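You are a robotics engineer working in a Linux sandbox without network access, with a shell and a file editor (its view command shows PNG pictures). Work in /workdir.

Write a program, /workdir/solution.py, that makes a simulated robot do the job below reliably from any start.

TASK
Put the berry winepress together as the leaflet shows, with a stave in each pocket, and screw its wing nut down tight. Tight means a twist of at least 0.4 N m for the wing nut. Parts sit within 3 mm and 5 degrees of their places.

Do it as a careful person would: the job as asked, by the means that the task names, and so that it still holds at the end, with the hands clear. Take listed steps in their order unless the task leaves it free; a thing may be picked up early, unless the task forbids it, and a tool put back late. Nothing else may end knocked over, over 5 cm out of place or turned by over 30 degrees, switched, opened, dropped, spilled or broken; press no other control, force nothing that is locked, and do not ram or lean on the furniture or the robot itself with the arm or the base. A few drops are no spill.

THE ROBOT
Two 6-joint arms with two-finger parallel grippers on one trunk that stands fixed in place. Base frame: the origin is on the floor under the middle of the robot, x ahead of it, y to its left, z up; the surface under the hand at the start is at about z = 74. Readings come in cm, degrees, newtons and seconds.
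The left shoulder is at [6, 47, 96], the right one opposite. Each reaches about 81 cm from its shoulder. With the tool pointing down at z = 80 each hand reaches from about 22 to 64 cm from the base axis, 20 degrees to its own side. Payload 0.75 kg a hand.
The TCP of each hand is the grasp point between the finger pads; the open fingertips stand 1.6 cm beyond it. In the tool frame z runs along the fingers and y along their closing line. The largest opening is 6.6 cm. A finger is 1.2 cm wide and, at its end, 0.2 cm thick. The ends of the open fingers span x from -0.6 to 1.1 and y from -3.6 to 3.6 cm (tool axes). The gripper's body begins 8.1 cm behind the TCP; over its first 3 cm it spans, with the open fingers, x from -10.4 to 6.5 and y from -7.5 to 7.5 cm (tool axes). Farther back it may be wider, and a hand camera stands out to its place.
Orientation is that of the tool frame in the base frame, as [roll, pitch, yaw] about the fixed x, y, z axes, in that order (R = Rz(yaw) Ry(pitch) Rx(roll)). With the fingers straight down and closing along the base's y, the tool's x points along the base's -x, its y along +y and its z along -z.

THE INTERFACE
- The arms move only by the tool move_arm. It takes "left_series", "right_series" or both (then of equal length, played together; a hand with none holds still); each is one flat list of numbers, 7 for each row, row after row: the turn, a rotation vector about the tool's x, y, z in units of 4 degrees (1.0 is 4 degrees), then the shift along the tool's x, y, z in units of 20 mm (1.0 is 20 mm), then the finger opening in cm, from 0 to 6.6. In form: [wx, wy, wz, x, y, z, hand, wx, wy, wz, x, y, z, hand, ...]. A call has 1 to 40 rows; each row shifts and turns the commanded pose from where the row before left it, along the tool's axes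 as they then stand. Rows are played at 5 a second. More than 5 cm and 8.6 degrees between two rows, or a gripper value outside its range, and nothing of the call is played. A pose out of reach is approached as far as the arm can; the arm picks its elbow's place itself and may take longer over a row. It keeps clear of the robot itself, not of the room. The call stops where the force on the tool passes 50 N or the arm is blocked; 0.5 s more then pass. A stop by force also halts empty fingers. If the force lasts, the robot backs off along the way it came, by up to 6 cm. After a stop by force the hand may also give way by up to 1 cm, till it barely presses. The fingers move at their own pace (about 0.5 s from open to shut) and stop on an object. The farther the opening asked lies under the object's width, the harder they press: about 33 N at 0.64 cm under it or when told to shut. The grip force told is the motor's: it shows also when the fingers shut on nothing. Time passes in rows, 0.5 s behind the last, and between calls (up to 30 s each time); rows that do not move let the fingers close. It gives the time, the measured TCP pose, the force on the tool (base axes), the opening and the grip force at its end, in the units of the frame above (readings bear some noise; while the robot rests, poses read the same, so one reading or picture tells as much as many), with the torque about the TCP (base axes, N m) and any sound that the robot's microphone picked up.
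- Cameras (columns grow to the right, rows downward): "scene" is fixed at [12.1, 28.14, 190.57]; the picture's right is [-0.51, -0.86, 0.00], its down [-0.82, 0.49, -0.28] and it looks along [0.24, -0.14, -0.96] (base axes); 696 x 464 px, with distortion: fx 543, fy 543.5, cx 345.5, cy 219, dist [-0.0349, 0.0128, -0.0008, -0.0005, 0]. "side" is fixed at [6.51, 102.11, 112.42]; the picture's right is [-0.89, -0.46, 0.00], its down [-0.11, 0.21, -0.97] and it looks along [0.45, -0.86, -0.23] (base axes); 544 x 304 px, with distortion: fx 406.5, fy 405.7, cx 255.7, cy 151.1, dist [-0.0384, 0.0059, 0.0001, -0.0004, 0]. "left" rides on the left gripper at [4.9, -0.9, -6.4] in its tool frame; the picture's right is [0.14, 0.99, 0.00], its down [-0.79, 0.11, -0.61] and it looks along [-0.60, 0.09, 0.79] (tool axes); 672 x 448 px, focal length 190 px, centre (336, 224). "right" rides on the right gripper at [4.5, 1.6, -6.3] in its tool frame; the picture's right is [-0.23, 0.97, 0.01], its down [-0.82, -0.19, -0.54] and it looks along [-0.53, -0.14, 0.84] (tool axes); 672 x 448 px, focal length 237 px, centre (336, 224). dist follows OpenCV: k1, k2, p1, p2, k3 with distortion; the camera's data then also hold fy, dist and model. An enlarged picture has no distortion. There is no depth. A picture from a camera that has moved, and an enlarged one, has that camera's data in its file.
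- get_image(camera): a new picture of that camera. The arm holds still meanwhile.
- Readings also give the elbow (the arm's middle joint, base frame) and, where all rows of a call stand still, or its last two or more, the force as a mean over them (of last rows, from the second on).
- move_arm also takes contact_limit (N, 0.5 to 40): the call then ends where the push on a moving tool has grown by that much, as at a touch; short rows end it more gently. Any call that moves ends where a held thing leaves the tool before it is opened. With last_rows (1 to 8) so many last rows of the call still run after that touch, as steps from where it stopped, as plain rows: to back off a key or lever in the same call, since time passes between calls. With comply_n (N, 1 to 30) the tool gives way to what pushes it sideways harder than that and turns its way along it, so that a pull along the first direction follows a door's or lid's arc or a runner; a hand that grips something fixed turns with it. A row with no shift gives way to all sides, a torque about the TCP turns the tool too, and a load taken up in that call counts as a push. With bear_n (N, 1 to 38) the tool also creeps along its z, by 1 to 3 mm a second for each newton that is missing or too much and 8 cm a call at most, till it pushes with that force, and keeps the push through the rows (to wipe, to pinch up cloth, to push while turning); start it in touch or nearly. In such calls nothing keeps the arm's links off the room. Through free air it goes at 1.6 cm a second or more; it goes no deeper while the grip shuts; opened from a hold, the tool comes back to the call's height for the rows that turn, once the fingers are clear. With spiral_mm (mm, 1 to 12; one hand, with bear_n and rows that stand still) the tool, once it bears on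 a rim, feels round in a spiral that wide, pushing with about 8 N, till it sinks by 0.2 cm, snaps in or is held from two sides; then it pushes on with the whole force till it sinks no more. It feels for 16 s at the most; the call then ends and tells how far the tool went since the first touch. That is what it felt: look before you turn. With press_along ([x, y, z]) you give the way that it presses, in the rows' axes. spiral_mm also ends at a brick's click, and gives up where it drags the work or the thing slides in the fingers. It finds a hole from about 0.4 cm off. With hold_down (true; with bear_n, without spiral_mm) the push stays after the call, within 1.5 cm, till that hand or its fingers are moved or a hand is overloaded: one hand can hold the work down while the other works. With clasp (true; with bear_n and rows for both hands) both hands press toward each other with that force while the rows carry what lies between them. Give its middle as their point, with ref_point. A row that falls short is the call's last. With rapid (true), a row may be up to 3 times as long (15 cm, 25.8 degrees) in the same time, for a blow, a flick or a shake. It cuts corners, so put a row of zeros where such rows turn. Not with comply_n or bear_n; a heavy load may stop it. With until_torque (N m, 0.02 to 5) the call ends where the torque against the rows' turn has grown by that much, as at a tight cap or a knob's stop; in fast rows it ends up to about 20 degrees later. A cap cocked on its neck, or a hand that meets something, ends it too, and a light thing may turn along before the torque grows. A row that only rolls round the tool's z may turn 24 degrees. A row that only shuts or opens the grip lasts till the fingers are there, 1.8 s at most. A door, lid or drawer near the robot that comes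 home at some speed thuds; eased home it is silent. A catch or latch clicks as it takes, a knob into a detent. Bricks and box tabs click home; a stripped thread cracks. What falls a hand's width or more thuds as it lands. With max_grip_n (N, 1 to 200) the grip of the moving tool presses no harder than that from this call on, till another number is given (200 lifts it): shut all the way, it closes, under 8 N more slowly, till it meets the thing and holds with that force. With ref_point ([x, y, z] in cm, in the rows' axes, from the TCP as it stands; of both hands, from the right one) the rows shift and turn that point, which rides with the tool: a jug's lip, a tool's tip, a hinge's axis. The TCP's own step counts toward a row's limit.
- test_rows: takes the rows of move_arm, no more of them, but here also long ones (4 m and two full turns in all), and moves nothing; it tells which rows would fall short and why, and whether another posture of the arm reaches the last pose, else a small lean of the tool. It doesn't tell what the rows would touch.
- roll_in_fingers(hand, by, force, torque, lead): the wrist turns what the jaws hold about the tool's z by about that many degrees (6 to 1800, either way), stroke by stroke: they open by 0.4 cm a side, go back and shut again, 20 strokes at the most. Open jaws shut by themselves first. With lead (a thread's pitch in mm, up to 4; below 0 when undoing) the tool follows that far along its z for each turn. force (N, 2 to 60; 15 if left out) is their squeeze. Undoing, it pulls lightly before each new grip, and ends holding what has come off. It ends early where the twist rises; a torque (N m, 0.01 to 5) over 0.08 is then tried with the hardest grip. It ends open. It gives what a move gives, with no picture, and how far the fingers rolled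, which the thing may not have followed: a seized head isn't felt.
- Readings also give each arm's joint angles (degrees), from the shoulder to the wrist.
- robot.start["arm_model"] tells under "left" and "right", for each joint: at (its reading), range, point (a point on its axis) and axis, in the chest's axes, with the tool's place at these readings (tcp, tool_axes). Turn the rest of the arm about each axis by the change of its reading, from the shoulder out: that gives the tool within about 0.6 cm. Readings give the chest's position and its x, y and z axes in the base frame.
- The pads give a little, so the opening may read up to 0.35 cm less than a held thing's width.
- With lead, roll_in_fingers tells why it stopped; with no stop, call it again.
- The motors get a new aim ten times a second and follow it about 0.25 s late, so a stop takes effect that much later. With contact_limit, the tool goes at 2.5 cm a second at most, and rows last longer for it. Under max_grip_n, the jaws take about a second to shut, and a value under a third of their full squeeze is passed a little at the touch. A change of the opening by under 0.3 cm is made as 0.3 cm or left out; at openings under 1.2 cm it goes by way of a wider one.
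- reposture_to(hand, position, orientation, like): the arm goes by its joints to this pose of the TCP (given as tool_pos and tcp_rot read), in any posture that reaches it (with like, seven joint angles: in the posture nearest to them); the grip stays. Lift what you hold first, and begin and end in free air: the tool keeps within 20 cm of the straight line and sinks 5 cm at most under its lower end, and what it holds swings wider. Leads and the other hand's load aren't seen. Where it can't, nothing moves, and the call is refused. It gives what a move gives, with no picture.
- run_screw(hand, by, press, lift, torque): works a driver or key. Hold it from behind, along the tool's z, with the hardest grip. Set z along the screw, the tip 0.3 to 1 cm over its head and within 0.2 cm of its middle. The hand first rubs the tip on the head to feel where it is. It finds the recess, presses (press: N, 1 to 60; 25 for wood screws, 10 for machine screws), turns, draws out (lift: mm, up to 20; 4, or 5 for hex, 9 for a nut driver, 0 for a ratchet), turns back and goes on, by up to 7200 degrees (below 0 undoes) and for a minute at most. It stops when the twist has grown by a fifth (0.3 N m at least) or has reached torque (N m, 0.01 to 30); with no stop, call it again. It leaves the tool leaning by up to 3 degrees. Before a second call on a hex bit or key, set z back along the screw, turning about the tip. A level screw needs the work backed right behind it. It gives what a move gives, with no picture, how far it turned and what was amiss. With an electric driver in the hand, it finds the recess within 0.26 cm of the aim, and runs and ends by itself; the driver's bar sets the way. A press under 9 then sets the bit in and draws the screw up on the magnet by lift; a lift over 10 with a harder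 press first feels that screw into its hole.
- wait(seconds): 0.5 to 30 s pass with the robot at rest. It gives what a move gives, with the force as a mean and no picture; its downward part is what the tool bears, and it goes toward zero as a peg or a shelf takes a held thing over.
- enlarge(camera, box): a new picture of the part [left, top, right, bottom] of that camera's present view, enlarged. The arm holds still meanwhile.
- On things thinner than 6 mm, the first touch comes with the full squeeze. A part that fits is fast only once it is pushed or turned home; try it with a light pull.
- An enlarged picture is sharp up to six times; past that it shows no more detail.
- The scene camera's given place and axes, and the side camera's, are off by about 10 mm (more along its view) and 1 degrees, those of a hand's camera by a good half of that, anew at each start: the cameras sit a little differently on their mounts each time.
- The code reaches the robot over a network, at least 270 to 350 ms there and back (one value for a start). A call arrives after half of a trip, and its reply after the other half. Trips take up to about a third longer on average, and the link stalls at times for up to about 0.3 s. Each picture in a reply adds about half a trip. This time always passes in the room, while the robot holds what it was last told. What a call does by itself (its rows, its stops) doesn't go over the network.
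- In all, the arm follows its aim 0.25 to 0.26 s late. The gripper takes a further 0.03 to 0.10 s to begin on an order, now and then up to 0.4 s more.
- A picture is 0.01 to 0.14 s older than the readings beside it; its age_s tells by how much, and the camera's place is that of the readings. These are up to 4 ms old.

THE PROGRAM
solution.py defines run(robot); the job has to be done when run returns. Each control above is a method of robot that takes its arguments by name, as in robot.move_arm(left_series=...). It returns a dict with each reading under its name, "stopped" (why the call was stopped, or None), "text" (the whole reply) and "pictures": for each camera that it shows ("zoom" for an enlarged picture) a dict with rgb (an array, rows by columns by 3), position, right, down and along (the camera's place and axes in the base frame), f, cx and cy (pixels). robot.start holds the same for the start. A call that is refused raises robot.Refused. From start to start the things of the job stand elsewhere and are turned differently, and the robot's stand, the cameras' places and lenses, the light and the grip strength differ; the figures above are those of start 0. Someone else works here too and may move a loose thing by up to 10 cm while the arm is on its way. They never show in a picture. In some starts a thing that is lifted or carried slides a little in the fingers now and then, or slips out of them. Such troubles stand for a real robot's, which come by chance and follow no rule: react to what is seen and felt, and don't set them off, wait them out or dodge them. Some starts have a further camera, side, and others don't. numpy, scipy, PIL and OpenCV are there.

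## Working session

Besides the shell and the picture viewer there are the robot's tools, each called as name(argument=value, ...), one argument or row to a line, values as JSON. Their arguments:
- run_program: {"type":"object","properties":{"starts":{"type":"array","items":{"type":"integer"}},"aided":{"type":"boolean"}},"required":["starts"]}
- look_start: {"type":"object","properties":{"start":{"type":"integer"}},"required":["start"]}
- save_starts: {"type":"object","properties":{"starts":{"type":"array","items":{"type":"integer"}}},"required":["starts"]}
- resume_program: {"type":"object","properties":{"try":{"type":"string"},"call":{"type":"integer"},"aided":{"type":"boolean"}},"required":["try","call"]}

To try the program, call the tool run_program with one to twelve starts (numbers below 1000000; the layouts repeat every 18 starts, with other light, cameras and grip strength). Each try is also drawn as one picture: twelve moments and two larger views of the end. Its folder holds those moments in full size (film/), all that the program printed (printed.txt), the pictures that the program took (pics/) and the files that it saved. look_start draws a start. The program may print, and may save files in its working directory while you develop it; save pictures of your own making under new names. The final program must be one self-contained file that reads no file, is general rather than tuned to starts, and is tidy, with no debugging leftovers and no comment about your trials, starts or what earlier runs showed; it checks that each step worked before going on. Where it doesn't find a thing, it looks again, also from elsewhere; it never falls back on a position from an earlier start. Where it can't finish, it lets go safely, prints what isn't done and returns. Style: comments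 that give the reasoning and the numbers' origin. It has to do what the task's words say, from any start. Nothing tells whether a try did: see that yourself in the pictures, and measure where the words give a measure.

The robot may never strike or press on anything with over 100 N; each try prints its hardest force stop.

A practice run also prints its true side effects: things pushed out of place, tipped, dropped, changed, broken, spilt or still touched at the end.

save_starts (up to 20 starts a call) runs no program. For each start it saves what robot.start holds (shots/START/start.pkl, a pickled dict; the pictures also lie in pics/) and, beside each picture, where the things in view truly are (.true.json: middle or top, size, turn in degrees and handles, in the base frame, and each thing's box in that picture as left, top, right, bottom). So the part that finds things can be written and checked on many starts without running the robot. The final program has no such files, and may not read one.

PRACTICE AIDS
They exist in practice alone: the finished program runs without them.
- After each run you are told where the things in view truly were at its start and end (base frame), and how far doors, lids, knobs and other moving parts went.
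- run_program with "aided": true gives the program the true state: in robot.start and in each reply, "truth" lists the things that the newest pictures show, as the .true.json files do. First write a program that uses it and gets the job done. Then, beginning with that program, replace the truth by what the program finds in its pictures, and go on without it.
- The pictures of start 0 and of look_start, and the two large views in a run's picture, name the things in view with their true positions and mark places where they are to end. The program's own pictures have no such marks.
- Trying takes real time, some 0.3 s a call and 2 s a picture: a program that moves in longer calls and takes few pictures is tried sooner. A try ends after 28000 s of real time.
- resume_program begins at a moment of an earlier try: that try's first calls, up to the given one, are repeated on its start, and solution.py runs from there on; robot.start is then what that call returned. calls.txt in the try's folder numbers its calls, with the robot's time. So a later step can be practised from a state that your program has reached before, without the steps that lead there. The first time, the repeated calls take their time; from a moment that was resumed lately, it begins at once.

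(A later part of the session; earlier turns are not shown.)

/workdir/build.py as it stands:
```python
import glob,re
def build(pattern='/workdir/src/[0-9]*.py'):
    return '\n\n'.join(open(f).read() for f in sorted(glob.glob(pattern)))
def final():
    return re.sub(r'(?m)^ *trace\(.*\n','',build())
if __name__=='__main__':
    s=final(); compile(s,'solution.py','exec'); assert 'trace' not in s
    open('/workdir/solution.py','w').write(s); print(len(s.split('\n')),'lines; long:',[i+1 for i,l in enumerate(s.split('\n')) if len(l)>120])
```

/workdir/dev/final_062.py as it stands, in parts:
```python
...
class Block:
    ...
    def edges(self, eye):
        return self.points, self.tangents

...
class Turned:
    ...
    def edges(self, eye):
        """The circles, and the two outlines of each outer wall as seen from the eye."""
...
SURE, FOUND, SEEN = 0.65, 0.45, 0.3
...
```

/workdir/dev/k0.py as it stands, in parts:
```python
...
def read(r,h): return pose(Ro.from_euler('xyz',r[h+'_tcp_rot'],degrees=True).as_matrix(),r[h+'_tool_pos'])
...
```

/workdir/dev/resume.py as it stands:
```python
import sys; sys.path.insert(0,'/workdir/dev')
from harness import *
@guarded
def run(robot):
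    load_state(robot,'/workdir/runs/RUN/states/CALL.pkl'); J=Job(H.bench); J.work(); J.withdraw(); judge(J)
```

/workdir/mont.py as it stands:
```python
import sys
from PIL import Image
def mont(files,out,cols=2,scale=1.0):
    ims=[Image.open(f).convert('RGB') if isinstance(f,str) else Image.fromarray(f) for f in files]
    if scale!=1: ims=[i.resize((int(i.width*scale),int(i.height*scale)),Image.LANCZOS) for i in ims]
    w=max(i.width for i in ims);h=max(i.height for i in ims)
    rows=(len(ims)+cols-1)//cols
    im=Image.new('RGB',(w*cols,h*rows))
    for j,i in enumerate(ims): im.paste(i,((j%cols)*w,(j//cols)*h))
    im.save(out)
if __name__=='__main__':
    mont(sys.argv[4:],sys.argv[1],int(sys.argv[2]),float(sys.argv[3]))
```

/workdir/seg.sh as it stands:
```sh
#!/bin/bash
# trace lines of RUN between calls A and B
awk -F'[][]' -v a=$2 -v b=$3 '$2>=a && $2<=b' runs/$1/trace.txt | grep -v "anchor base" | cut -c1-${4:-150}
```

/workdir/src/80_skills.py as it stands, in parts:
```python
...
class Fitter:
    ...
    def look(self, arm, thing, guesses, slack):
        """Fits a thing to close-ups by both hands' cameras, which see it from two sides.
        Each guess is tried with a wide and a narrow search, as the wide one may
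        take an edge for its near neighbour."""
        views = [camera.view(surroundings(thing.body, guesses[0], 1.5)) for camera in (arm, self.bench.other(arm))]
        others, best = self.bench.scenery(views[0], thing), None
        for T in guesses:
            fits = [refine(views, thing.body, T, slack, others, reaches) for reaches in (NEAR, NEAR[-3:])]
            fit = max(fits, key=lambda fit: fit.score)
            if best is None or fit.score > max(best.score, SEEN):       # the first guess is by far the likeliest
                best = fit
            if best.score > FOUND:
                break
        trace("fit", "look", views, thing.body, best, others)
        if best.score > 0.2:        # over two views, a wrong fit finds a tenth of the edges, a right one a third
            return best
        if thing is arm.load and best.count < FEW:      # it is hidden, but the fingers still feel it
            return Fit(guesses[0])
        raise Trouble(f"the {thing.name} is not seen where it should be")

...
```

```bash
cd /workdir && P=runs/061_start138/pics; Q=runs/062_start152/pics; python mont.py /tmp/m1.png 4 0.6 $P/629_zoom.png $P/630_zoom.png $P/634_zoom.png $P/635_zoom.png $Q/662_zoom.png $Q/663_zoom.png $Q/667_zoom.png $Q/668_zoom.png; grep -n "thrust collar" src/30_parts.py; grep -n -A4 "thrust collar" src/30_parts.py | head -30; for d in runs/056* runs/058* runs/061*; do echo -n "$(basename $d) "; awk '/PLAN thrust collar/{f=1} /PLAN wing/{f=0} f' $d/trace.txt | grep -E "PLAN|slid" | sed -E 's/.*PLAN thrust collar 0 ([0-9.]+) (l|r)[a-z]+ \(([^)]*)\)(.*)/|\2 \3 \4/; s/.*slid \[ *([-0-9.]+) +([-0-9.]+) +([-0-9.]+) +([-0-9.]+) +([-0-9.]+) .*/\5/' | tr '\n' ' ' | cut -c1-220; echo; done
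```

```text
15:LOOSE_PARTS = ("hoop", "pressing plate", "drain disc", "spacer block", "wing nut", "thrust collar")     # by size
16:ROUND_PARTS = ("drain disc", "pressing plate", "spacer block", "thrust collar")
18:FALLEN = {"stave": (0, 90), "spacer block": (0,), "thrust collar": (0,), "wing nut": (-15, 15)}
116:        "thrust collar": Body(bored(s, BRASS, (0.76, 1.03), (0.93, 1.2), (1.5, 1.2), (1.6, 1.1), (1.6, 0.1),
15:LOOSE_PARTS = ("hoop", "pressing plate", "drain disc", "spacer block", "wing nut", "thrust collar")     # by size
16:ROUND_PARTS = ("drain disc", "pressing plate", "spacer block", "thrust collar")
17-# The sides that a part may fall on, as its turn about its own axis.  The nut rolls until a wing touches.
18:FALLEN = {"stave": (0, 90), "spacer block": (0,), "thrust collar": (0,), "wing nut": (-15, 15)}
19-
20-
21-def box(xs, ys, zs):
22-    return np.array([(x, y, z) for x in xs for y in ys for z in zs], float)
--
116:        "thrust collar": Body(bored(s, BRASS, (0.76, 1.03), (0.93, 1.2), (1.5, 1.2), (1.6, 1.1), (1.6, 0.1),
117-                                    (1.5, 0), (0.93, 0), (0.76, 0.17))),
118-    }
119-
120-
056_start108 |r 0, 24, 0, 3.2, 0  [32.2   6.   74.13] 0.09 -0.12 0.82 |l 0, 33, 0, 3.2, 0   0.04 0.63 2.56 

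056_start109 |r 0, 24, 0, 3.1, 0   -0.05 0.36 -0.35 

056_start110 |r 0, 33, 0, 3.2, 0   0.3 0.21 0.48 

056_start111 
056_start112 |r 0, 41, 0, 3.2, 0   0.19 0.01 0.1 

056_start113 |r 0, 33, 0, 3.3, 0   0.21 0.16 -0.08 

056_start114 |l 0, 33, 0, 3.2, 0   0.91 0.28 0.87 

056_start115 |r 0, 41, 0, 3.2, 0   0. 0.02 -15.01 

056_start116 |r 0, 33, 0, 3.3, 0   0.5 0.28 -0.44 

056_start117 |r 0, 24, 0, 3.0, 0   0.34 -0.22 1.05 

056_start118 |r 0, 41, 0, 3.0, 0   -0.17 0.25 0.68 

056_start119 |r 0, 48, 0, 3.1, 0   -0.1 0.01 -14.24 

058_start120 |r 0, 33, 0, 3.1, 0   0.14 -0.52 0.43 

058_start121 |r 0, 33, 0, 3.4, 0  [34.3  -0.   73.33] 0.32 -0.07 0.76 |l 0, 33, 0, 3.4, 0   |l 0, 24, 0, 3.4, 0   0.27 0.05 -0.2 

058_start122 |r 0, 33, 0, 3.3, 0   0.17 -0.02 2.67 

058_start123 |r 0, 24, 0, 3.4, 0   0.8 -0.16 0.39 

058_start124 |r 0, 33, 0, 3.0, 0   0.74 -0.28 -0.28 

058_start125 |r 0, 48, 0, 3.1, 0   -2.42 0.24 0.06 

058_start126 |r 0, 24, 0, 3.2, 0  [31.9   6.   74.12] 0.31 0.07 0.9 |l 0, 33, 0, 3.2, 0   -0.57 0.53 -0.28 

058_start127 |r 0, 24, 0, 3.1, 0   0.38 0.06 0.03 

058_start128 |r 0, 33, 0, 3.2, 0   0.22 0.01 0.39 

058_start129 |l 0, 33, 0, 3.1, 0   |l 0, 41, 0, 3.1, 0   -0.28 0.07 2.37 

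058_start130 |r 0, 41, 0, 3.2, 0   0.09 -0.02 -0.8 

058_start131 |r 0, 33, 0, 3.3, 0   0.33 0.32 -0.76 

061_start132 |l 0, 33, 0, 3.1, 0   0.5 0.04 0.68 

061_start133 |r 0, 41, 0, 3.2, 0   -0.13 -0.18 -1.26 

061_start134 |r 0, 33, 0, 3.2, 0   0.22 0.33 -0.08 

061_start135 |r 0, 24, 0, 3.0, 0   0.47 -0.07 0.69 

061_start136 |r 0, 41, 0, 3.0, 0   0.33 0.17 0.55 

061_start137 |r 0, 48, 0, 3.1, 0   -0.56 0. -0.09 -1.56 

061_start138 |r 0, 33, 0, 3.1, 0   0.68 -0.06 -30.07 |r 0, 41, 0, 3.1, 0   |r 0, 24, 0, 3.1, 0   0.55 -0.11 -0.9 

061_start139 |r 0, 33, 0, 3.4, 0  [34.3  -0.   73.27] 0.59 -0.09 0.53 |l 0, 33, 0, 3.4, 0   0.12 -0.02 -0.03 

061_start140 |r 0, 33, 0, 3.3, 0   0.41 -0.16 -0.93 

061_start141 |r 0, 24, 0, 3.4, 0   0.18 -0.07 0.18 

061_start142 |r 0, 33, 0, 3.0, 0   -1.02 0.11 0.46 

061_start143 |r 0, 48, 0, 3.1, 0   0.09 -0.06 0.19 
```

View /tmp/m1.png

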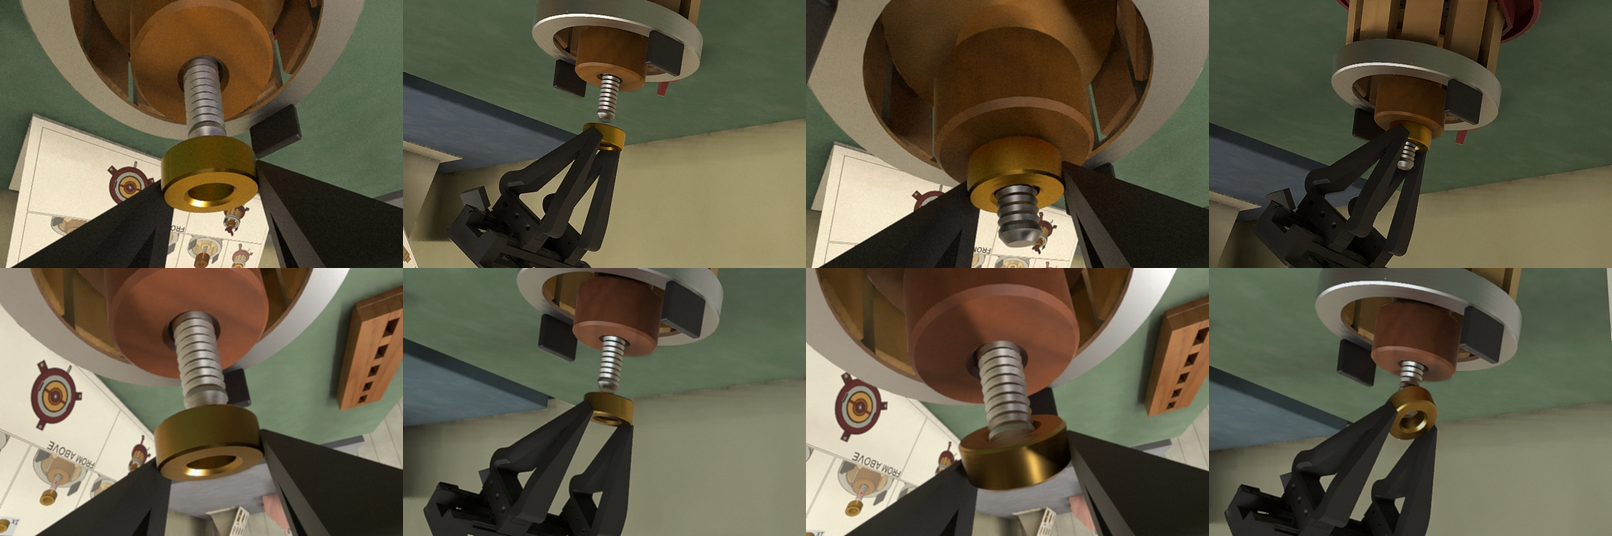

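```bash
cd /workdir; cmp solution.py dev/final_062.py && echo same; cat src/40_vision.py; sed -n 1,80p dev/harness.py; ls runs/061_start138/fits | head -5; ls runs/061_start138/fits/*.pkl | wc -l
```

```text
same
# --------------------------------------------------------------------------
# Vision: a body's pose is fitted so that its edges meet those of a picture.
# --------------------------------------------------------------------------

# Brightness, red against green, and yellow against blue.  The hues count more
# than brightness because shadows change only the latter.
OPPONENT = np.array([[0.2, 0.2, 0.2], [1.0, -1.0, 0.0], [0.4, 0.4, -0.8]])
FEW = 40            # fewer edge points than this may match by chance


def tones(rgb):
    """Colours in percent on a log scale, where a step is the same in any light."""
    return (120 * np.log(np.asarray(rgb, np.float32) + 35) @ OPPONENT.T).astype(np.float32)


class View:
    """A picture without distortion, the pose of the camera that took it and, for
    a hand camera, the arm's joint angles."""

    def __init__(self, picture, T, q=None):
        self.rgb, self.T, self.q = picture["rgb"], T, q
        self.f, self.middle = picture["f"], np.array([picture["cx"], picture["cy"]]) - 0.5
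        self.size = np.array(self.rgb.shape[1::-1])
        self.colour = tones(self.rgb)
        self.blurs = {}

    def blurred(self, sigma):
        if sigma not in self.blurs:
            self.blurs[sigma] = cv2.GaussianBlur(self.colour, (0, 0), sigma)
        return self.blurs[sigma]

    def project(self, points):
        x = (points - self.T[:3, 3]) @ self.T[:3, :3]
        return x[..., :2] / np.maximum(x[..., 2:], 1e-3) * self.f + self.middle

    def rays(self, pixels):
        x = (pixels - self.middle) / self.f
        return np.concatenate([x, np.ones_like(x[..., :1])], -1) @ self.T[:3, :3].T

    def shows(self, pixels, border=3):
        return ((pixels > border) & (pixels < self.size - 1 - border)).all(-1)

    def sample(self, image, pixels):
        pixels = pixels.astype(np.float32)
        return cv2.remap(image, pixels[..., 0], pixels[..., 1], cv2.INTER_LINEAR, borderMode=cv2.BORDER_REPLICATE)


class Outline:
    """The edge points of a body that a view should show: place on the body,
    pixel, normal in the picture, and the step in colour along that normal."""

    def __init__(self, view, body, T, others, most=700):
        eye = view.T[:3, 3]
        things = [(body, T)] + list(others)
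        local, tangents = body.edges(apply(inv(T), eye))
        points = apply(T, local)
        keep = np.flatnonzero(view.shows(view.project(points)))
        keep = thinned(keep, 4 * most)
        rays = points[keep] - eye
        keep = keep[cast(things, eye, rays)[0] > 1 - 0.03 / norm(rays)]
        pixels = view.project(points[keep])
        along = unit(view.project(points[keep] + 0.01 * tangents[keep] @ T[:3, :3].T) - pixels)
        normals = along[:, ::-1] * [1, -1]
        sides = cast(things, eye, view.rays(np.vstack([pixels + 1.5 * normals, pixels - 1.5 * normals])))[1]
        steps = tones(sides[:len(keep)]) - tones(sides[len(keep):])
        clear = thinned(np.flatnonzero(norm(steps) > 13), most)     # fainter steps drown in the grain
        self.local, self.pixels, self.normals = local[keep[clear]], pixels[clear], normals[clear]
        self.steps = steps[clear]

    def __len__(self):
        return len(self.pixels)

    def response(self, change):
        """How well changes in colour (points by candidates by 3) match the expected
        steps, from 0 to 1.  Half of the expected step counts nearly in full,
        since the exposure is not known."""
        along = (change * unit(self.steps)[:, None]).sum(-1)
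        likeness = np.clip(along / (norm(change) + 1e-6), 0, 1)
        return np.tanh(np.maximum(along, 0) / (0.4 * norm(self.steps)[:, None] + 2)) * likeness ** 2, along

    def offsets(self, view, reach):
        """Distance in pixels along each normal to the best edge within reach, and its worth."""
        pace = max(1.0, reach / 8)
        sigma = 0.8 * pace
        k = np.arange(-np.ceil(reach / pace) - 2, np.ceil(reach / pace) + 3) * pace
        profile = view.sample(view.blurred(sigma), self.pixels[:, None] + k[:, None] * self.normals[:, None])
        worth, slope = self.response(1.6 * (profile[:, 2:] - profile[:, :-2]))
        before, here, after, k = slope[:, :-2], slope[:, 1:-1], slope[:, 2:], k[2:-2]
        worth = np.where((here >= before) & (here > after), worth[:, 1:-1], 0)
        best = np.arange(len(self)), (worth * np.exp(-0.5 * (k / reach) ** 2)).argmax(1)
        bend = np.minimum(before[best] - 2 * here[best] + after[best], -1e-6)
        return k[best[1]] + pace * np.clip(0.5 * (before[best] - after[best]) / bend, -0.5, 0.5), worth[best]


def thinned(index, most):
    return index if len(index) <= most else index[np.linspace(0, len(index) - 1, most).astype(int)]


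class Fit:
    """A fitted pose T.  score is the share of the expected edges that were found,
    count their number, spread the standard deviation of shift and turn in the
    body's axes."""

    def __init__(self, T, score=0.0, count=0, covariance=np.eye(6)):
        self.T, self.score, self.count, self.spread = T, score, count, np.sqrt(np.diag(covariance))


def refine(views, body, T, slack, others=(), reaches=(12, 8, 5, 3, 2, 2), prior=None):
    """Gauss-Newton fit of a body's pose, from wide to narrow edge search.  slack
    gives how far the pose may lie from the prior (T if there is none): six
    standard deviations in the body's axes, or a matrix whose columns are the
    motions of one standard deviation each.  Each view may also be displaced by
    the 0.04 cm that a calibrated camera's place still errs."""
    slack = np.diag(slack) if np.ndim(slack) == 1 else slack
    stiffness = np.eye(6 + 3 * len(views)) / 0.04 ** 2
    stiffness[:6, :6] = np.linalg.inv(slack @ slack.T + 1e-12 * np.eye(6))
    prior, displaced = T if prior is None else prior, np.zeros((len(views), 3))
    for reach in reaches:
        rows, gaps, worths = [], [], []
        for view, shift, own in zip(views, displaced, np.eye(len(views))):
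            outline = Outline(view, body, T @ pose(p=shift), others, 700 if reach < 4 else 350)
            if len(outline) == 0:
                continue
            gap, worth = outline.offsets(view, reach)
            eye = view.T[:3, 3]
            depth = (apply(T, outline.local) - eye) @ view.T[:3, 2]
            skew = (outline.normals * (outline.pixels - view.middle)).sum(1)
            pull = np.c_[outline.normals * view.f, -skew] / depth[:, None] @ view.T[:3, :3].T @ T[:3, :3]
            rows.append(np.c_[pull, np.cross(outline.local, pull), np.kron(own, pull)])
            gaps.append(gap)
            worths.append(worth)
        if sum(map(len, gaps)) < 12:
            return Fit(T)
        J, gap, worth = np.vstack(rows), np.concatenate(gaps), np.concatenate(worths)
        off, x = np.r_[untwist(inv(prior) @ T), displaced.ravel()], np.zeros(len(stiffness))
        for width in (0.6, 0.4, 0.3, 0.25):
            # Neighbouring points err alike, so a point counts as if it erred by the whole reach.
            w = worth / (1 + ((gap - J @ x) / (width * reach)) ** 2) ** 2 / reach ** 2
            H = J.T @ (J * w[:, None]) + stiffness
            x = np.linalg.solve(H, J.T @ (w * gap) - stiffness @ off)
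        T, displaced = T @ twist(x), displaced + x[6:].reshape(-1, 3)
    found = (np.abs(gap - J @ x) < 1.5) & (worth > 0.3)
    return Fit(T, found.sum() / max(len(found), FEW), len(found), np.linalg.inv(H)[:6, :6])


def sweep(view, body, T, span, others=(), steps=14):
    """The best of a grid of shifts of up to span cm across the line of sight,
    as (worth, shifted pose)."""
    outline = Outline(view, body, T, others, 200)
    if len(outline) < 12:
        return 0.0, T
    sight = apply(T, outline.local.mean(0)) - view.T[:3, 3]
    across = np.linalg.svd(sight[None])[2][1:]
    grid = np.mgrid[-steps:steps + 1, -steps:steps + 1].reshape(2, -1).T / steps
    grid = grid[norm(grid) <= 1.05]
    shifts = span * grid @ across
    pixels = view.project(apply(T, outline.local)[:, None] + shifts)
    pace = max(round(0.6 * span / steps * view.f / (sight @ view.T[:3, 2])), 1)
    image, side = view.blurred(0.8 * pace), pace * outline.normals[:, None]
    worth = outline.response(1.6 * (view.sample(image, pixels + side) - view.sample(image, pixels - side)))[0]
    worth = (worth * view.shows(pixels)).mean(0) * (1 - 0.1 * norm(grid) ** 2)
    return worth.max(), shifted(T, shifts[worth.argmax()])


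def about(F, slack):
    """The slack of a body that may move by slack in the frame F (given in the body's frame)."""
    R, p = F[:3, :3], F[:3, 3]
    return np.block([[R, np.cross(p, R.T).T], [np.zeros((3, 3)), R]]) * slack
# development wrapper: runs src with a trace that logs and draws
import sys; sys.path.insert(0,'/workdir/dev')
import dv, time, traceback
from dv import *
class H: log=None; truth=None; n=0; fits=[]; bench=None; calls=0; miss=[]; t=0; keep=False
def say(*a):
    if H.log is None: H.log=open('trace.txt','w')
    if H.miss: m=H.miss; H.miss=[]; say('   settle',len(m),m[0],m[-1])
    print('[%d]'%H.calls,*a,file=H.log,flush=True)
def trace(kind,*a):
    if kind=='picture':
        H.calls+=1
        if a[1].get('truth'): H.truth=a[1]['truth']
    elif kind=='call':
        H.calls+=1; r=a[2]; H.t=r['time_s']
        extra=[l for l in r['text'].split('\n') if not l.startswith(('left_','right_','time_s','chest','left joints','right joints','stops so far'))]
        if r['stopped'] or extra: say('!!',a[0],extra,[r[h+'_force'] for h in SHOULDERS])
    elif kind=='fit':
        tag,views,body,fit,others=a; H.n+=1; os.makedirs('fits',exist_ok=True)
        name=([k for k,b in H.bench.kit.items() if b is body]+['?'])[0]
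        say('  fit',H.n,tag,name,'%.2f'%fit.score,fit.count,fit.T[:3,3],'yaw %.1f lean %.1f'%(yaw_of(fit.T)/DEG,lean_of(fit.T)/DEG),'sd',fit.spread[:3])
        ims=[cv2.resize(draw(v,body,fit.T,others,txt='%d %s %.2f'%(H.n,tag,fit.score)),(672,448)) for v in views]
        cv2.imwrite('fits/%03d.jpg'%H.n,np.hstack(ims)[...,::-1])
        if H.keep: pickle.dump(dict(tag=tag,name=name,body=body,s=H.bench.scale,T=fit.T,others=others,views=[(dict(rgb=v.rgb,f=v.f,cx=v.middle[0]+.5,cy=v.middle[1]+.5),v.T,v.q) for v in views]),open('fits/%03d.pkl'%H.n,'wb'))
    elif kind=='miss': H.miss.append(a[0])
    elif kind=='candidate': pass
    elif kind=='bench': H.bench=a[0]
    elif kind=='grasp': a[0].tag=a[1]
    elif kind=='travel':
        if a[1]>0: say('  travel',a[0].name,'crowding %.1f'%a[1],a[2:])
    elif kind=='calibrated':
        x=a[0]; say('calibrated',x[:3],'yaw %.1f scale %.4f left %.2f n %d'%(x[3]/DEG,x[4],a[1],a[2]))
        for e in x[5:].reshape(2,-1): say('   ',e[:6]/DEG,e[6:9],e[9:12]/DEG,e[12:15],e[15:]/DEG)
    elif kind=='state': H.bench=a[0].bench; save_state(None)
    elif kind=='TROUBLE' and not isinstance(a[0],Trouble): say('TROUBLE Error',traceback.format_exc())
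    elif kind=='END': judge(a[0])
    else: say(kind,*a)
def judge(J):
    b=J.bench; b.scene.view(); out=[]; ds=[]
    for t in H.truth or []:
        if t['name'] in J.seats:
            c=b.kit[t['name']].centre; ds.append((t,min((t['centre']-apply(s.T,c) for s in J.seats[t['name']]),key=norm)))
    if not ds: return say('END t',H.t,J.steps_left())
    m=np.median([d for t,d in ds if t['name']!='stave' and norm(d)<2]or[0],0)
    for t,d in ds:
        tilt=min(t['tilt'],180-t['tilt'])
        if norm(d-m)>.2 or tilt>3: out.append('%s %.2f %d'%(t['name'],norm(d-m),tilt))
    say('END t',H.t,J.steps_left(),len(ds),m,out)
dv.trace=trace
def save_state(job):
    b=H.bench; robot=b.link.robot; b.link.robot=None; rd=b.link.reading; b.link.reading=None
    pt=[(t,t.patch,t.mapped_at) for t in b.things]
    for t in b.things: t.patch=t.mapped_at=None
    if getattr(b,'chart',None): b.chart.rgb=b.chart.looks=None
    os.makedirs('states',exist_ok=True); pickle.dump((job,b,robot.start['pictures'],H.calls),open('states/%d.pkl'%H.calls,'wb'))
    for t,p,m in pt: t.patch,t.mapped_at=p,m
    b.link.robot=robot; b.link.reading=rd; say('state saved at t',H.t)
def upgrade(b):
    c=b.chart; c.top=c.bare|widened(np.isfinite(cast([(t.body,t.T) for t in b.standing()],c.eye,c.places.reshape(-1,3)-c.eye)[0]).reshape(c.bare.shape),2)
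def load_state(robot,path):
    job,b,pics,H.calls=pickle.load(open(path,'rb')); robot.start['pictures']=pics
    b.link.robot=robot; b.link.reading=robot.wait(seconds=.5); H.calls+=1; H.bench=b
    b.kit=kit_bodies(b.scale)
    for t in b.things: t.body=b.kit[t.name]
    for a in b.arms: a.hand=Hand(a.mount[:3,3]); a.trim=np.zeros((2,6)); a.correction=None
    if not hasattr(b.chart,'top'):
        import glob; b0=pickle.load(open(min(glob.glob(os.path.dirname(path)+'/*.pkl'),key=lambda p:int(os.path.basename(p)[:-4])),'rb'))[1]; upgrade(b0); b.chart=b0.chart; b.add('spout',b.base.T)
    return job
def guarded(f):
    def run(robot):
        try: f(robot)
        except Exception: say(traceback.format_exc()); print('EXC',traceback.format_exc()[-150:])
    return run
H.drop_at=None
def with_drops(when):
    """when(thing) gives the delay after which a lifted thing is let slip, or None"""
    send0,lift0=Arm.send,Fitter.lift
    def lift(self,arm):
        d=when(arm.load); H.drop_at=None if d is None else H.t+d
        lift0(self,arm)
001.jpg
002.jpg
003.jpg
004.jpg
005.jpg
0ls: cannot access 'runs/061_start138/fits/*.pkl': No such file or directory
```

```bash
cd /workdir && cat dev/dv.py | head -70; cat res.sh; for d in runs/056* runs/058* runs/061*; do grep -B1 -E "slid" $d/trace.txt | awk -v d=$(basename $d) '/fit/{l=$0} /slid/{s=$0; gsub(/[][]/," ",s); split(s,a," "); if (a[7]>8||a[7]<-8) print d, substr(l,1,75), "|", a[3],a[5],a[7]}'; done | head -40
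```

```text
import sys; sys.path.insert(0,'/workdir')
import pickle, os
import build
open('/tmp/S%d.py'%os.getpid(),'w').write(build.build()); exec(compile(build.build(),'/tmp/S%d.py'%os.getpid(),'exec'))
from mont import mont
np.set_printoptions(precision=2,suppress=True,linewidth=220)
def camT(c):
    R=np.stack([c['right'],c['down'],c['along']],1); u,_,v=np.linalg.svd(R); return pose(u@v,c['position'])
def draw(view,body,T,others=(),im=None,z=1,txt=None):
    if im is None: im=cv2.resize((255*(view.rgb/255.)**.75).astype(np.uint8),None,fx=z,fy=z,interpolation=cv2.INTER_CUBIC)
    o=Outline(view,body,T,others,1500)
    if len(o):
        g,w=o.offsets(view,2)
        for p,gi,wi in zip(o.pixels,g,w):
            c=(0,255,255) if abs(gi)<1.5 and wi>.3 else (255,255,0)
            cv2.circle(im,tuple(int(round(v)) for v in ((p+.5)*z-.5)*16),12,c,-1,cv2.LINE_AA,4)
    if txt: cv2.putText(im,txt,(5,22),0,.7,(255,255,255),2)
    return im
def render(view,things,step=2):
    px=np.mgrid[0:view.size[1]:step,0:view.size[0]:step][::-1].transpose(1,2,0).astype(float)
    c=cast(things,view.T[:3,3],view.rays(px.reshape(-1,2)))[1]
    return cv2.resize(np.nan_to_num(c).reshape(px.shape[0],px.shape[1],3).clip(0,255).astype(np.uint8),tuple(view.size),interpolation=0)
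def bundle(make,par,free,obs,reaches,sig=0.3,verbose=True):
    """obs: list of dict(view,T,slack,others,s). Solves model params and poses."""
    for reach in reaches:
        n=len(free); Hs=np.eye(n)/sig**2; gs=np.zeros(n); keep=[]; cache={}
        for o in obs:
            s=o.get('s',1)
            if s not in cache:
                cache[s]=(make(par,s),[make({**par,k:par[k]+1e-5},s) for k in free])
            body,alts=cache[s]; v=o['view']; T=o['T']
            ol=Outline(v,body,T,o.get('others',()),3000)
            if len(ol)<12: keep.append(None); continue
            eye=apply(inv(T),v.T[:3,3]); allp=body.edges(eye)[0]
            from scipy.spatial import cKDTree
            idx=cKDTree(allp).query(ol.local)[1]
            gap,worth=ol.offsets(v,reach)
            depth=(apply(T,ol.local)-v.T[:3,3])@v.T[:3,2]; skew=(ol.normals*(ol.pixels-v.middle)).sum(1)
            pull=np.c_[ol.normals*v.f,-skew]/depth[:,None]@v.T[:3,:3].T@T[:3,:3]
            J=np.c_[pull,np.cross(ol.local,pull)]
            K=[]
            for a in alts:
                ap=a.edges(eye)[0]
                K.append(((ap[idx]-ol.local)/1e-5*pull).sum(1) if len(ap)==len(allp) else 0*gap)
            K=np.array(K).T.reshape(len(gap),n)
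            w=worth/(1+(gap/(.4*reach))**2)**2
            A=J.T@(J*w[:,None])+np.diag(1/np.array(o['slack'])**2); B=J.T@(K*w[:,None]); Ai=np.linalg.inv(A); g=J.T@(w*gap)
            Hs+=K.T@(K*w[:,None])-B.T@Ai@B; gs+=K.T@(w*gap)-B.T@Ai@g; keep.append((Ai,B,g)); o['score']=((abs(gap)<1.5)&(worth>.3)).mean()
        d=np.linalg.solve(Hs,gs) if n else np.zeros(0)
        for k,x in zip(free,d): par[k]+=x
        for o,kp in zip(obs,keep):
            if kp: o['T']=o['T']@twist(kp[0]@(kp[2]-kp[1]@d))
    if verbose:
        sd=np.sqrt(np.diag(np.linalg.inv(Hs)))
        print(' '.join('%s=%.3f(%d)'%(k,par[k],1000*e) for k,e in zip(free,sd)),'score %.3f'%np.mean([o.get('score',0) for o in obs]))
    return par
def plot(series,size=(1200,170),title=''):
    W,H=size; im=np.full((H,W,3),255,np.uint8); S=[np.asarray(s,float) for s in series]
    lo=min(s.min() for s in S); hi=max(s.max() for s in S)+1e-9
    for s,c in zip(S,[(200,0,0),(0,0,220),(0,150,0),(200,120,0),(120,0,160),(0,0,0)]):
        p=np.c_[np.linspace(10,W-10,len(s)),H-8-(s-lo)/(hi-lo)*(H-16)].astype(np.int32); cv2.polylines(im,[p],False,c,1,cv2.LINE_AA)
        for x in p: cv2.circle(im,tuple(int(v) for v in x),2,c,-1)
    cv2.putText(im,'%s %.2f..%.2f'%(title,lo,hi),(5,14),0,.45,(0,0,0),1); im[-1]=0
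    return im
def trace(*a): pass
import json
def shot(s):
    d=pickle.load(open(f'/workdir/shots/{s}/start.pkl','rb')); p=dict(d['pictures']['scene'])
    K=np.array([[p['f'],0,p['cx']-.5],[0,p.get('fy',p['f']),p['cy']-.5],[0,0,1]]); K2=K.copy(); K2[1,1]=p['f']
    if 'dist' in p: p['rgb']=cv2.undistort(p['rgb'],K,np.array(p['dist'],float),None,K2)
#!/bin/bash
sed "s/RUN/$1/; s/CALL/$2/g" ${3:-dev/resume.py} > solution.py
056_start115 [582]   fit 132 look thrust collar 0.35 23 [56.42 -2.89 86.04] yaw 21.8 lea | 0.91 1.05 -15.01
056_start119 [573]   fit 126 look thrust collar 0.30 90 [58.38  3.92 86.52] yaw 38.9 lea | 0.16 0.1 -14.24
058_start124 [402]   fit 98 look stave 0.56 16 [54.32 -6.62 78.64] yaw -12.7 lean 14.5 s | -0.06 -0.13 -14.51
058_start124 [475]   fit 114 look stave 0.25 12 [54.36 -6.49 78.59] yaw -13.0 lean 14.9  | 0.07 -0.02 -15.01
058_start124 [489]   fit 115 look stave 0.90 90 [51.53 -6.28 80.45] yaw -13.5 lean 12.6  | -0.16 0.1 12.81
058_start124 [498]   fit 116 look stave 0.20 35 [51.14 -5.78 77.25] yaw -13.3 lean 14.6  | 0.4 0.61 14.57
058_start124 [562]   fit 131 look stave 0.27 37 [51.19 -5.69 77.25] yaw -13.5 lean 14.1  | 1.01 1.06 14.05
058_start124 [578]   fit 136 look stave 0.39 66 [53.93 -6.7  80.58] yaw -12.0 lean 12.8  | 0.35 -0.3 -13.16
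061_start135 [498]   fit 134 look pressing plate 0.73 459 [ 45.81 -10.2   91.68] yaw -3. | -0.03 0.04 11.84
061_start138 [580]   fit 132 look thrust collar 0.38 86 [50.61 -0.75 85.78] yaw 53.8 lea | 0.27 0.62 -30.07
```

```bash
cd /workdir && grep -n "^SEEN\|^FOUND\|SEEN, \|SURE" src/*.py | head; for d in runs/056* runs/058* runs/061*; do echo -n "$(basename $d | cut -c10-) "; grep "look thrust collar" $d/trace.txt | awk '{printf "%s/%s ", $7,$8}'; echo; done | paste - - | column -t -s$'\t' | cut -c1-200; python mont.py /tmp/m1.png 1 0.8 runs/061_start138/fits/131.jpg runs/061_start138/fits/132.jpg runs/056_start119/fits/126.jpg
```

```text
src/65_bench.py:10:SURE, FOUND, SEEN = 0.65, 0.45, 0.3
src/65_bench.py:22:    if fit.score > SURE or body.radius > TRAY_RADIUS:       # racks and the base do not fall
src/65_bench.py:161:                if best.score > SURE:
src/90_run.py:126:            if fit.score > FOUND or bench.examine(bench.scene, stave.body, fit.T, [0]).score > SURE:bash: column: command not found
```

View /tmp/m1.png

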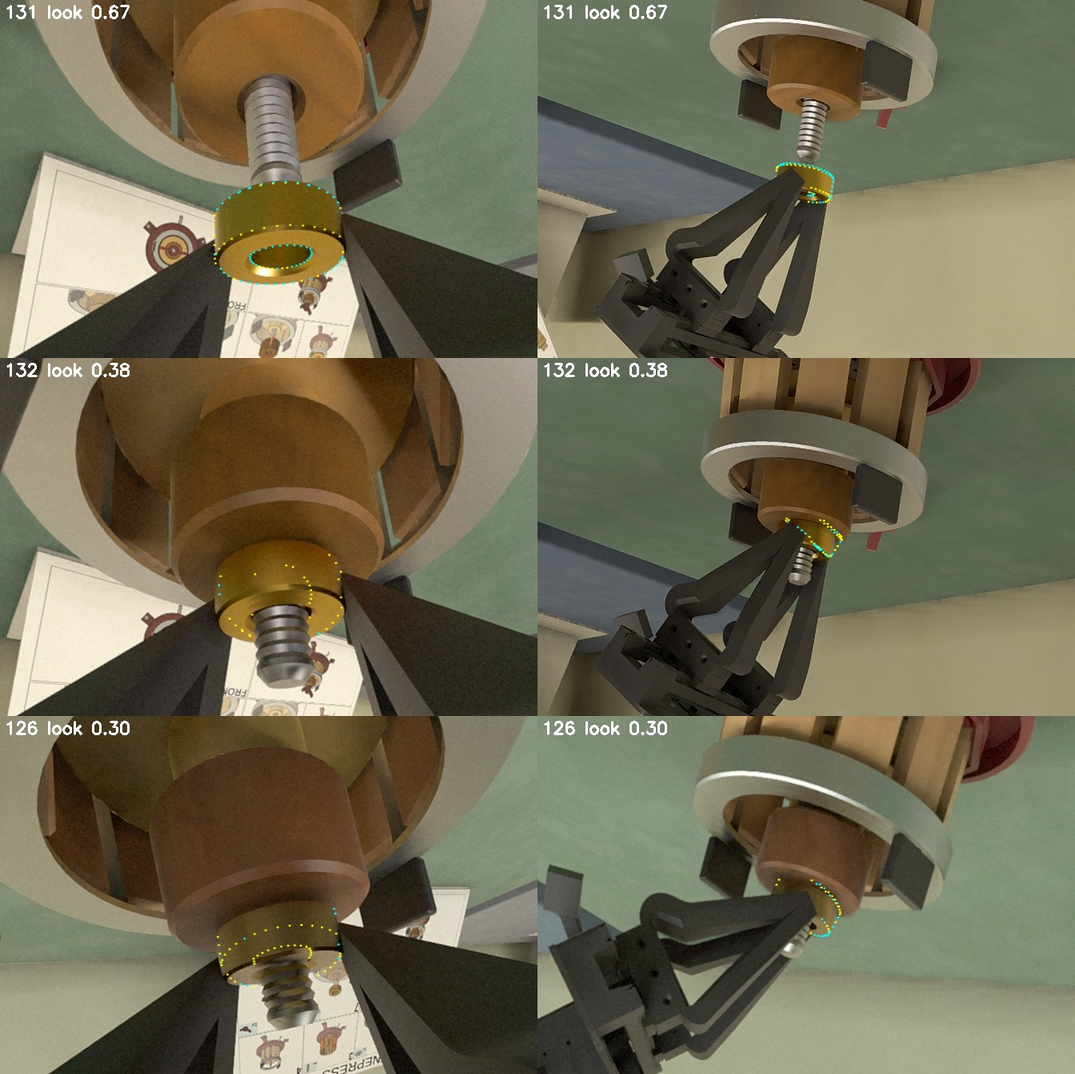

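```bash
cd /workdir && for d in runs/056* runs/058* runs/061*; do echo -n "$(basename $d | cut -c10-) "; grep "look thrust collar" $d/trace.txt | awk '{printf "%s/%s ", $7,$8}'; echo; done | cut -c1-130; echo; cat runs/056*/trace.txt runs/058*/trace.txt runs/061*/trace.txt | grep -E "fit [0-9]+ look" | sed -E 's/.*look ([a-z ]+) ([0-9.]+) ([0-9]+) .*/\1,\2,\3/' | python -c "
import sys,collections,numpy as np
d=collections.defaultdict(list)
for l in sys.stdin:
    p=l.strip().split(',')
    if len(p)==3: d[p[0]].append(float(p[1]))
for k,v in d.items(): print(k,len(v),np.sort(v)[:10],np.median(v))
"
```

```text
108 0.75/208 0.68/217 0.74/215 0.81/252 0.68/163 0.60/166 0.36/143 0.54/175 
109 0.68/144 0.64/149 0.40/126 0.56/176 
110 0.67/153 0.69/154 0.41/114 0.61/184 
111 
112 0.66/170 0.62/168 0.37/142 0.62/181 
113 0.66/163 0.64/163 0.45/117 0.67/188 
114 0.63/168 0.55/172 0.34/143 0.56/180 
115 0.62/150 0.64/148 0.35/23 0.64/180 
116 0.63/175 0.67/177 0.36/143 0.54/188 
117 0.67/156 0.66/157 0.39/131 0.46/169 
118 0.48/155 0.56/156 0.34/106 0.40/174 
119 0.48/146 0.51/147 0.30/90 0.70/178 
120 0.62/160 0.61/161 0.36/140 0.44/181 
121 0.80/205 0.68/206 0.76/211 0.87/245 0.70/169 0.75/169 0.54/133 0.58/183 
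122 0.60/159 0.62/160 0.43/120 0.75/173 
123 0.73/188 0.74/187 0.47/150 0.45/183 
124 0.70/143 0.68/142 0.48/103 0.52/162 
125 0.64/143 0.66/152 0.30/104 0.69/179 
126 0.82/198 0.80/211 0.87/213 0.86/253 0.64/160 0.62/165 0.38/138 0.65/182 
127 0.66/151 0.59/151 0.49/132 0.51/160 
128 0.72/157 0.72/152 0.33/132 0.51/178 
129 0.58/154 0.61/153 0.47/120 0.57/168 
130 0.62/167 0.67/165 0.42/130 0.61/184 
131 0.74/161 0.75/161 0.40/141 0.57/190 
132 0.43/173 0.45/174 0.38/146 0.59/181 
133 0.71/153 0.77/149 0.36/107 0.61/179 
134 0.64/159 0.67/162 0.36/115 0.39/186 
135 0.73/157 0.72/154 0.41/125 0.44/174 
136 0.57/157 0.59/160 0.39/137 0.58/174 
137 0.73/144 0.67/147 0.73/145 0.36/110 0.60/167 
138 0.62/162 0.67/163 0.38/86 0.19/226 0.70/165 0.79/163 0.45/122 0.45/176 
139 0.83/201 0.78/208 0.85/213 0.86/254 0.71/164 0.72/168 0.41/145 0.59/183 
140 0.71/165 0.73/161 0.51/122 0.64/163 
141 0.66/173 0.61/173 0.47/128 0.54/183 
142 0.50/149 0.58/149 0.35/112 0.50/169 
143 0.64/146 0.66/144 0.27/125 0.62/175 

drain disc 145 [0.48 0.5  0.5  0.5  0.52 0.52 0.53 0.53 0.53 0.53] 0.73
stave 2498 [0.17 0.2  0.25 0.26 0.27 0.33 0.33 0.34 0.34 0.34] 0.78
hoop 254 [0.43 0.47 0.48 0.48 0.48 0.48 0.49 0.51 0.51 0.51] 0.67
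pressing plate 151 [0.45 0.46 0.48 0.49 0.5  0.5  0.51 0.51 0.51 0.51] 0.71
spacer block 143 [0.4  0.4  0.4  0.42 0.43 0.43 0.44 0.45 0.46 0.46] 0.63
thrust collar 161 [0.19 0.27 0.3  0.3  0.33 0.34 0.34 0.35 0.35 0.36] 0.61
wing nut 630 [0.27 0.28 0.29 0.31 0.33 0.34 0.36 0.36 0.36 0.36] 0.59
```

```bash
cd /workdir && ./seg.sh 056_start115 574 600 150 | head -30; echo; ./seg.sh 056_start119 566 590 150 | head -30; grep -n "BRASS\|BLOCK\|WOOD" src/*.py | head
```

```text
[577]    settle 2 [-0.06  0.15 -0.13] [-0.03  0.07 -0.01]
[577]   fit 131 look thrust collar 0.64 148 [56.12 -2.9  90.71] yaw 21.8 lean 0.1 sd [0.05 0.04 0.03]
[577]   slid [-0.01 -0.01 -0.    0.08  0.02 -0.07] 0.64 [0.05 0.04 0.03]
[578]   down 1.73 [ 0.01 -0.    1.83] [2.9, 4.7, 5.7]
[579]   down 0.13 [ 0.03 -0.    0.24] [3.9, 4.5, 5.3]
[580]   down -0.11 [ 0.02 -0.03  0.02] [-1.4, -2.6, 4.4]
[582]   fit 132 look thrust collar 0.35 23 [56.42 -2.89 86.04] yaw 21.8 lean 15.0 sd [0.13 0.1  0.12]
[582]   slid [  0.91   0.     1.05  -0.01 -15.01   0.  ] 0.35 [0.13 0.1  0.12]
[587]   fit 133 look thrust collar 0.64 180 [56.18 -2.96 87.4 ] yaw 21.7 lean 0.3 sd [0.05 0.04 0.04]
[587]   sits [ 0.04 -0.01  0.03  0.04  0.31  0.  ]
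[587] state saved at t 1214.8
[587] PLAN wing nut 0 4.2 right (20, 33, 0, 3.0, 1) 
[589]   fit 134 take wing nut 0.86 180 [ 46.75 -19.08  73.74] yaw 60.1 lean 0.0 sd [0.05 0.04 0.05]
[589]   moved by [-0.02 -0.03 -0.02 -0.   -0.    0.  ]
[593]    settle 2 [ 0.03 -0.06  0.04] [ 0.04 -0.06  0.08]
[593]   gripped 2.89 3.0 [ 0.02 -0.    0.03]
[598]   fit 135 look wing nut 0.53 270 [56.19 -2.97 92.75] yaw 21.5 lean 0.6 sd [0.05 0.06 0.03]
[598]   slid [-0.05 -0.   -0.   -0.66 -0.1   0.19] 0.53 [0.05 0.06 0.03]
[598]   over place: lift 4.0 fall 0.00

[568]    settle 4 [-0.16 -0.06 -0.24] [-0.06  0.02  0.08]
[568]   fit 125 look thrust collar 0.51 147 [58.09  3.72 89.88] yaw 38.8 lean 0.1 sd [0.06 0.04 0.04]
[568]   slid [-0.01  0.    0.02  0.03  0.01 -0.04] 0.51 [0.06 0.04 0.04]
[569]   down 1.62 [0.04 0.03 1.97] [1.7, 0.0, 5.4]
[570]   down 0.02 [0.03 0.06 0.15] [3.4, 4.4, 5.2]
[571]   down -0.13 [0.03 0.07 0.06] [4.9, 4.2, 4.8]
[573]   fit 126 look thrust collar 0.30 90 [58.38  3.92 86.52] yaw 38.9 lean 14.5 sd [0.07 0.05 0.05]
[573]   slid [  0.16   0.     0.1    0.24 -14.24  -0.21] 0.3 [0.07 0.05 0.05]
[579]   fit 127 look thrust collar 0.70 178 [58.18  3.74 86.58] yaw 38.6 lean 0.1 sd [0.05 0.04 0.04]
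[579]   sits [ 0.08  0.01  0.   -0.09 -0.11 -0.  ]
[579] state saved at t 1289.5
[579] PLAN wing nut 0 5.4 right (20, 48, 0, 2.9, 1) 
[581]   fit 128 take wing nut 0.62 168 [ 42.07 -39.45  73.4 ] yaw -116.4 lean 0.0 sd [0.08 0.05 0.06]
[581]   fit 129 perched wing nut 0.86 169 [ 42.   -39.81  73.13] yaw -116.9 lean 0.7 sd [0.09 0.05 0.07]
[581]   moved by [ 0.31 -0.02 -0.34 -0.   -0.01 -0.01]
[587]    settle 4 [-0.08 -0.14  0.07] [-0.01  0.01 -0.04]
[587]   gripped 2.77 2.89 [-0.01  0.01 -0.04]
src/30_parts.py:8:PALE, BROWN, BRASS = (205, 157, 94), (133, 85, 54), (135, 99, 42)
src/30_parts.py:116:        "thrust collar": Body(bored(s, BRASS, (0.76, 1.03), (0.93, 1.2), (1.5, 1.2), (1.6, 1.1), (1.6, 0.1),
```

```bash
cd /workdir && python - <<'E'
p='src/80_skills.py'; s=open(p).read()
old="""            if best is None or fit.score > max(best.score, SEEN):       # the first guess is by far the likeliest
"""
new="""            # The first guess is by far the likeliest, and a later one gains nothing by hiding its edges.
            if best is None or fit.score * min(fit.count / max(best.count, 1), 1) > max(best.score, SEEN):
"""
assert s.count(old)==1 or s.count(new)==1
open(p,'w').write(s.replace(old,new))
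E
python - <<'E'
import cv2,numpy as np,glob
ims=[]
for d in sorted(glob.glob('/workdir/runs/061*')[:]+glob.glob('/workdir/runs/062*')):
    im=cv2.imread(sorted(glob.glob(d+'/film/11_*'))[0]); g=im.min(2)
    m=cv2.morphologyEx((g>np.percentile(g,97.5)*.92).astype(np.uint8),cv2.MORPH_CLOSE,np.ones((7,7)))
    m=cv2.morphologyEx(m,cv2.MORPH_OPEN,np.ones((5,5)))
    n,l,st,c=cv2.connectedComponentsWithStats(m); k=1+st[1:,4].argmax(); x,y=c[k]
    crop=cv2.resize(cv2.getRectSubPix(im,(200,130),(float(x),float(y))),(400,260),interpolation=cv2.INTER_CUBIC)
    cv2.putText(crop,d[-3:],(3,16),0,.55,(0,0,255),2); ims.append(crop)
cv2.imwrite('/tmp/m1.png',np.vstack([np.hstack(ims[i:i+4]) for i in range(4,24,4)]))
E
```

```text
(no output)
```

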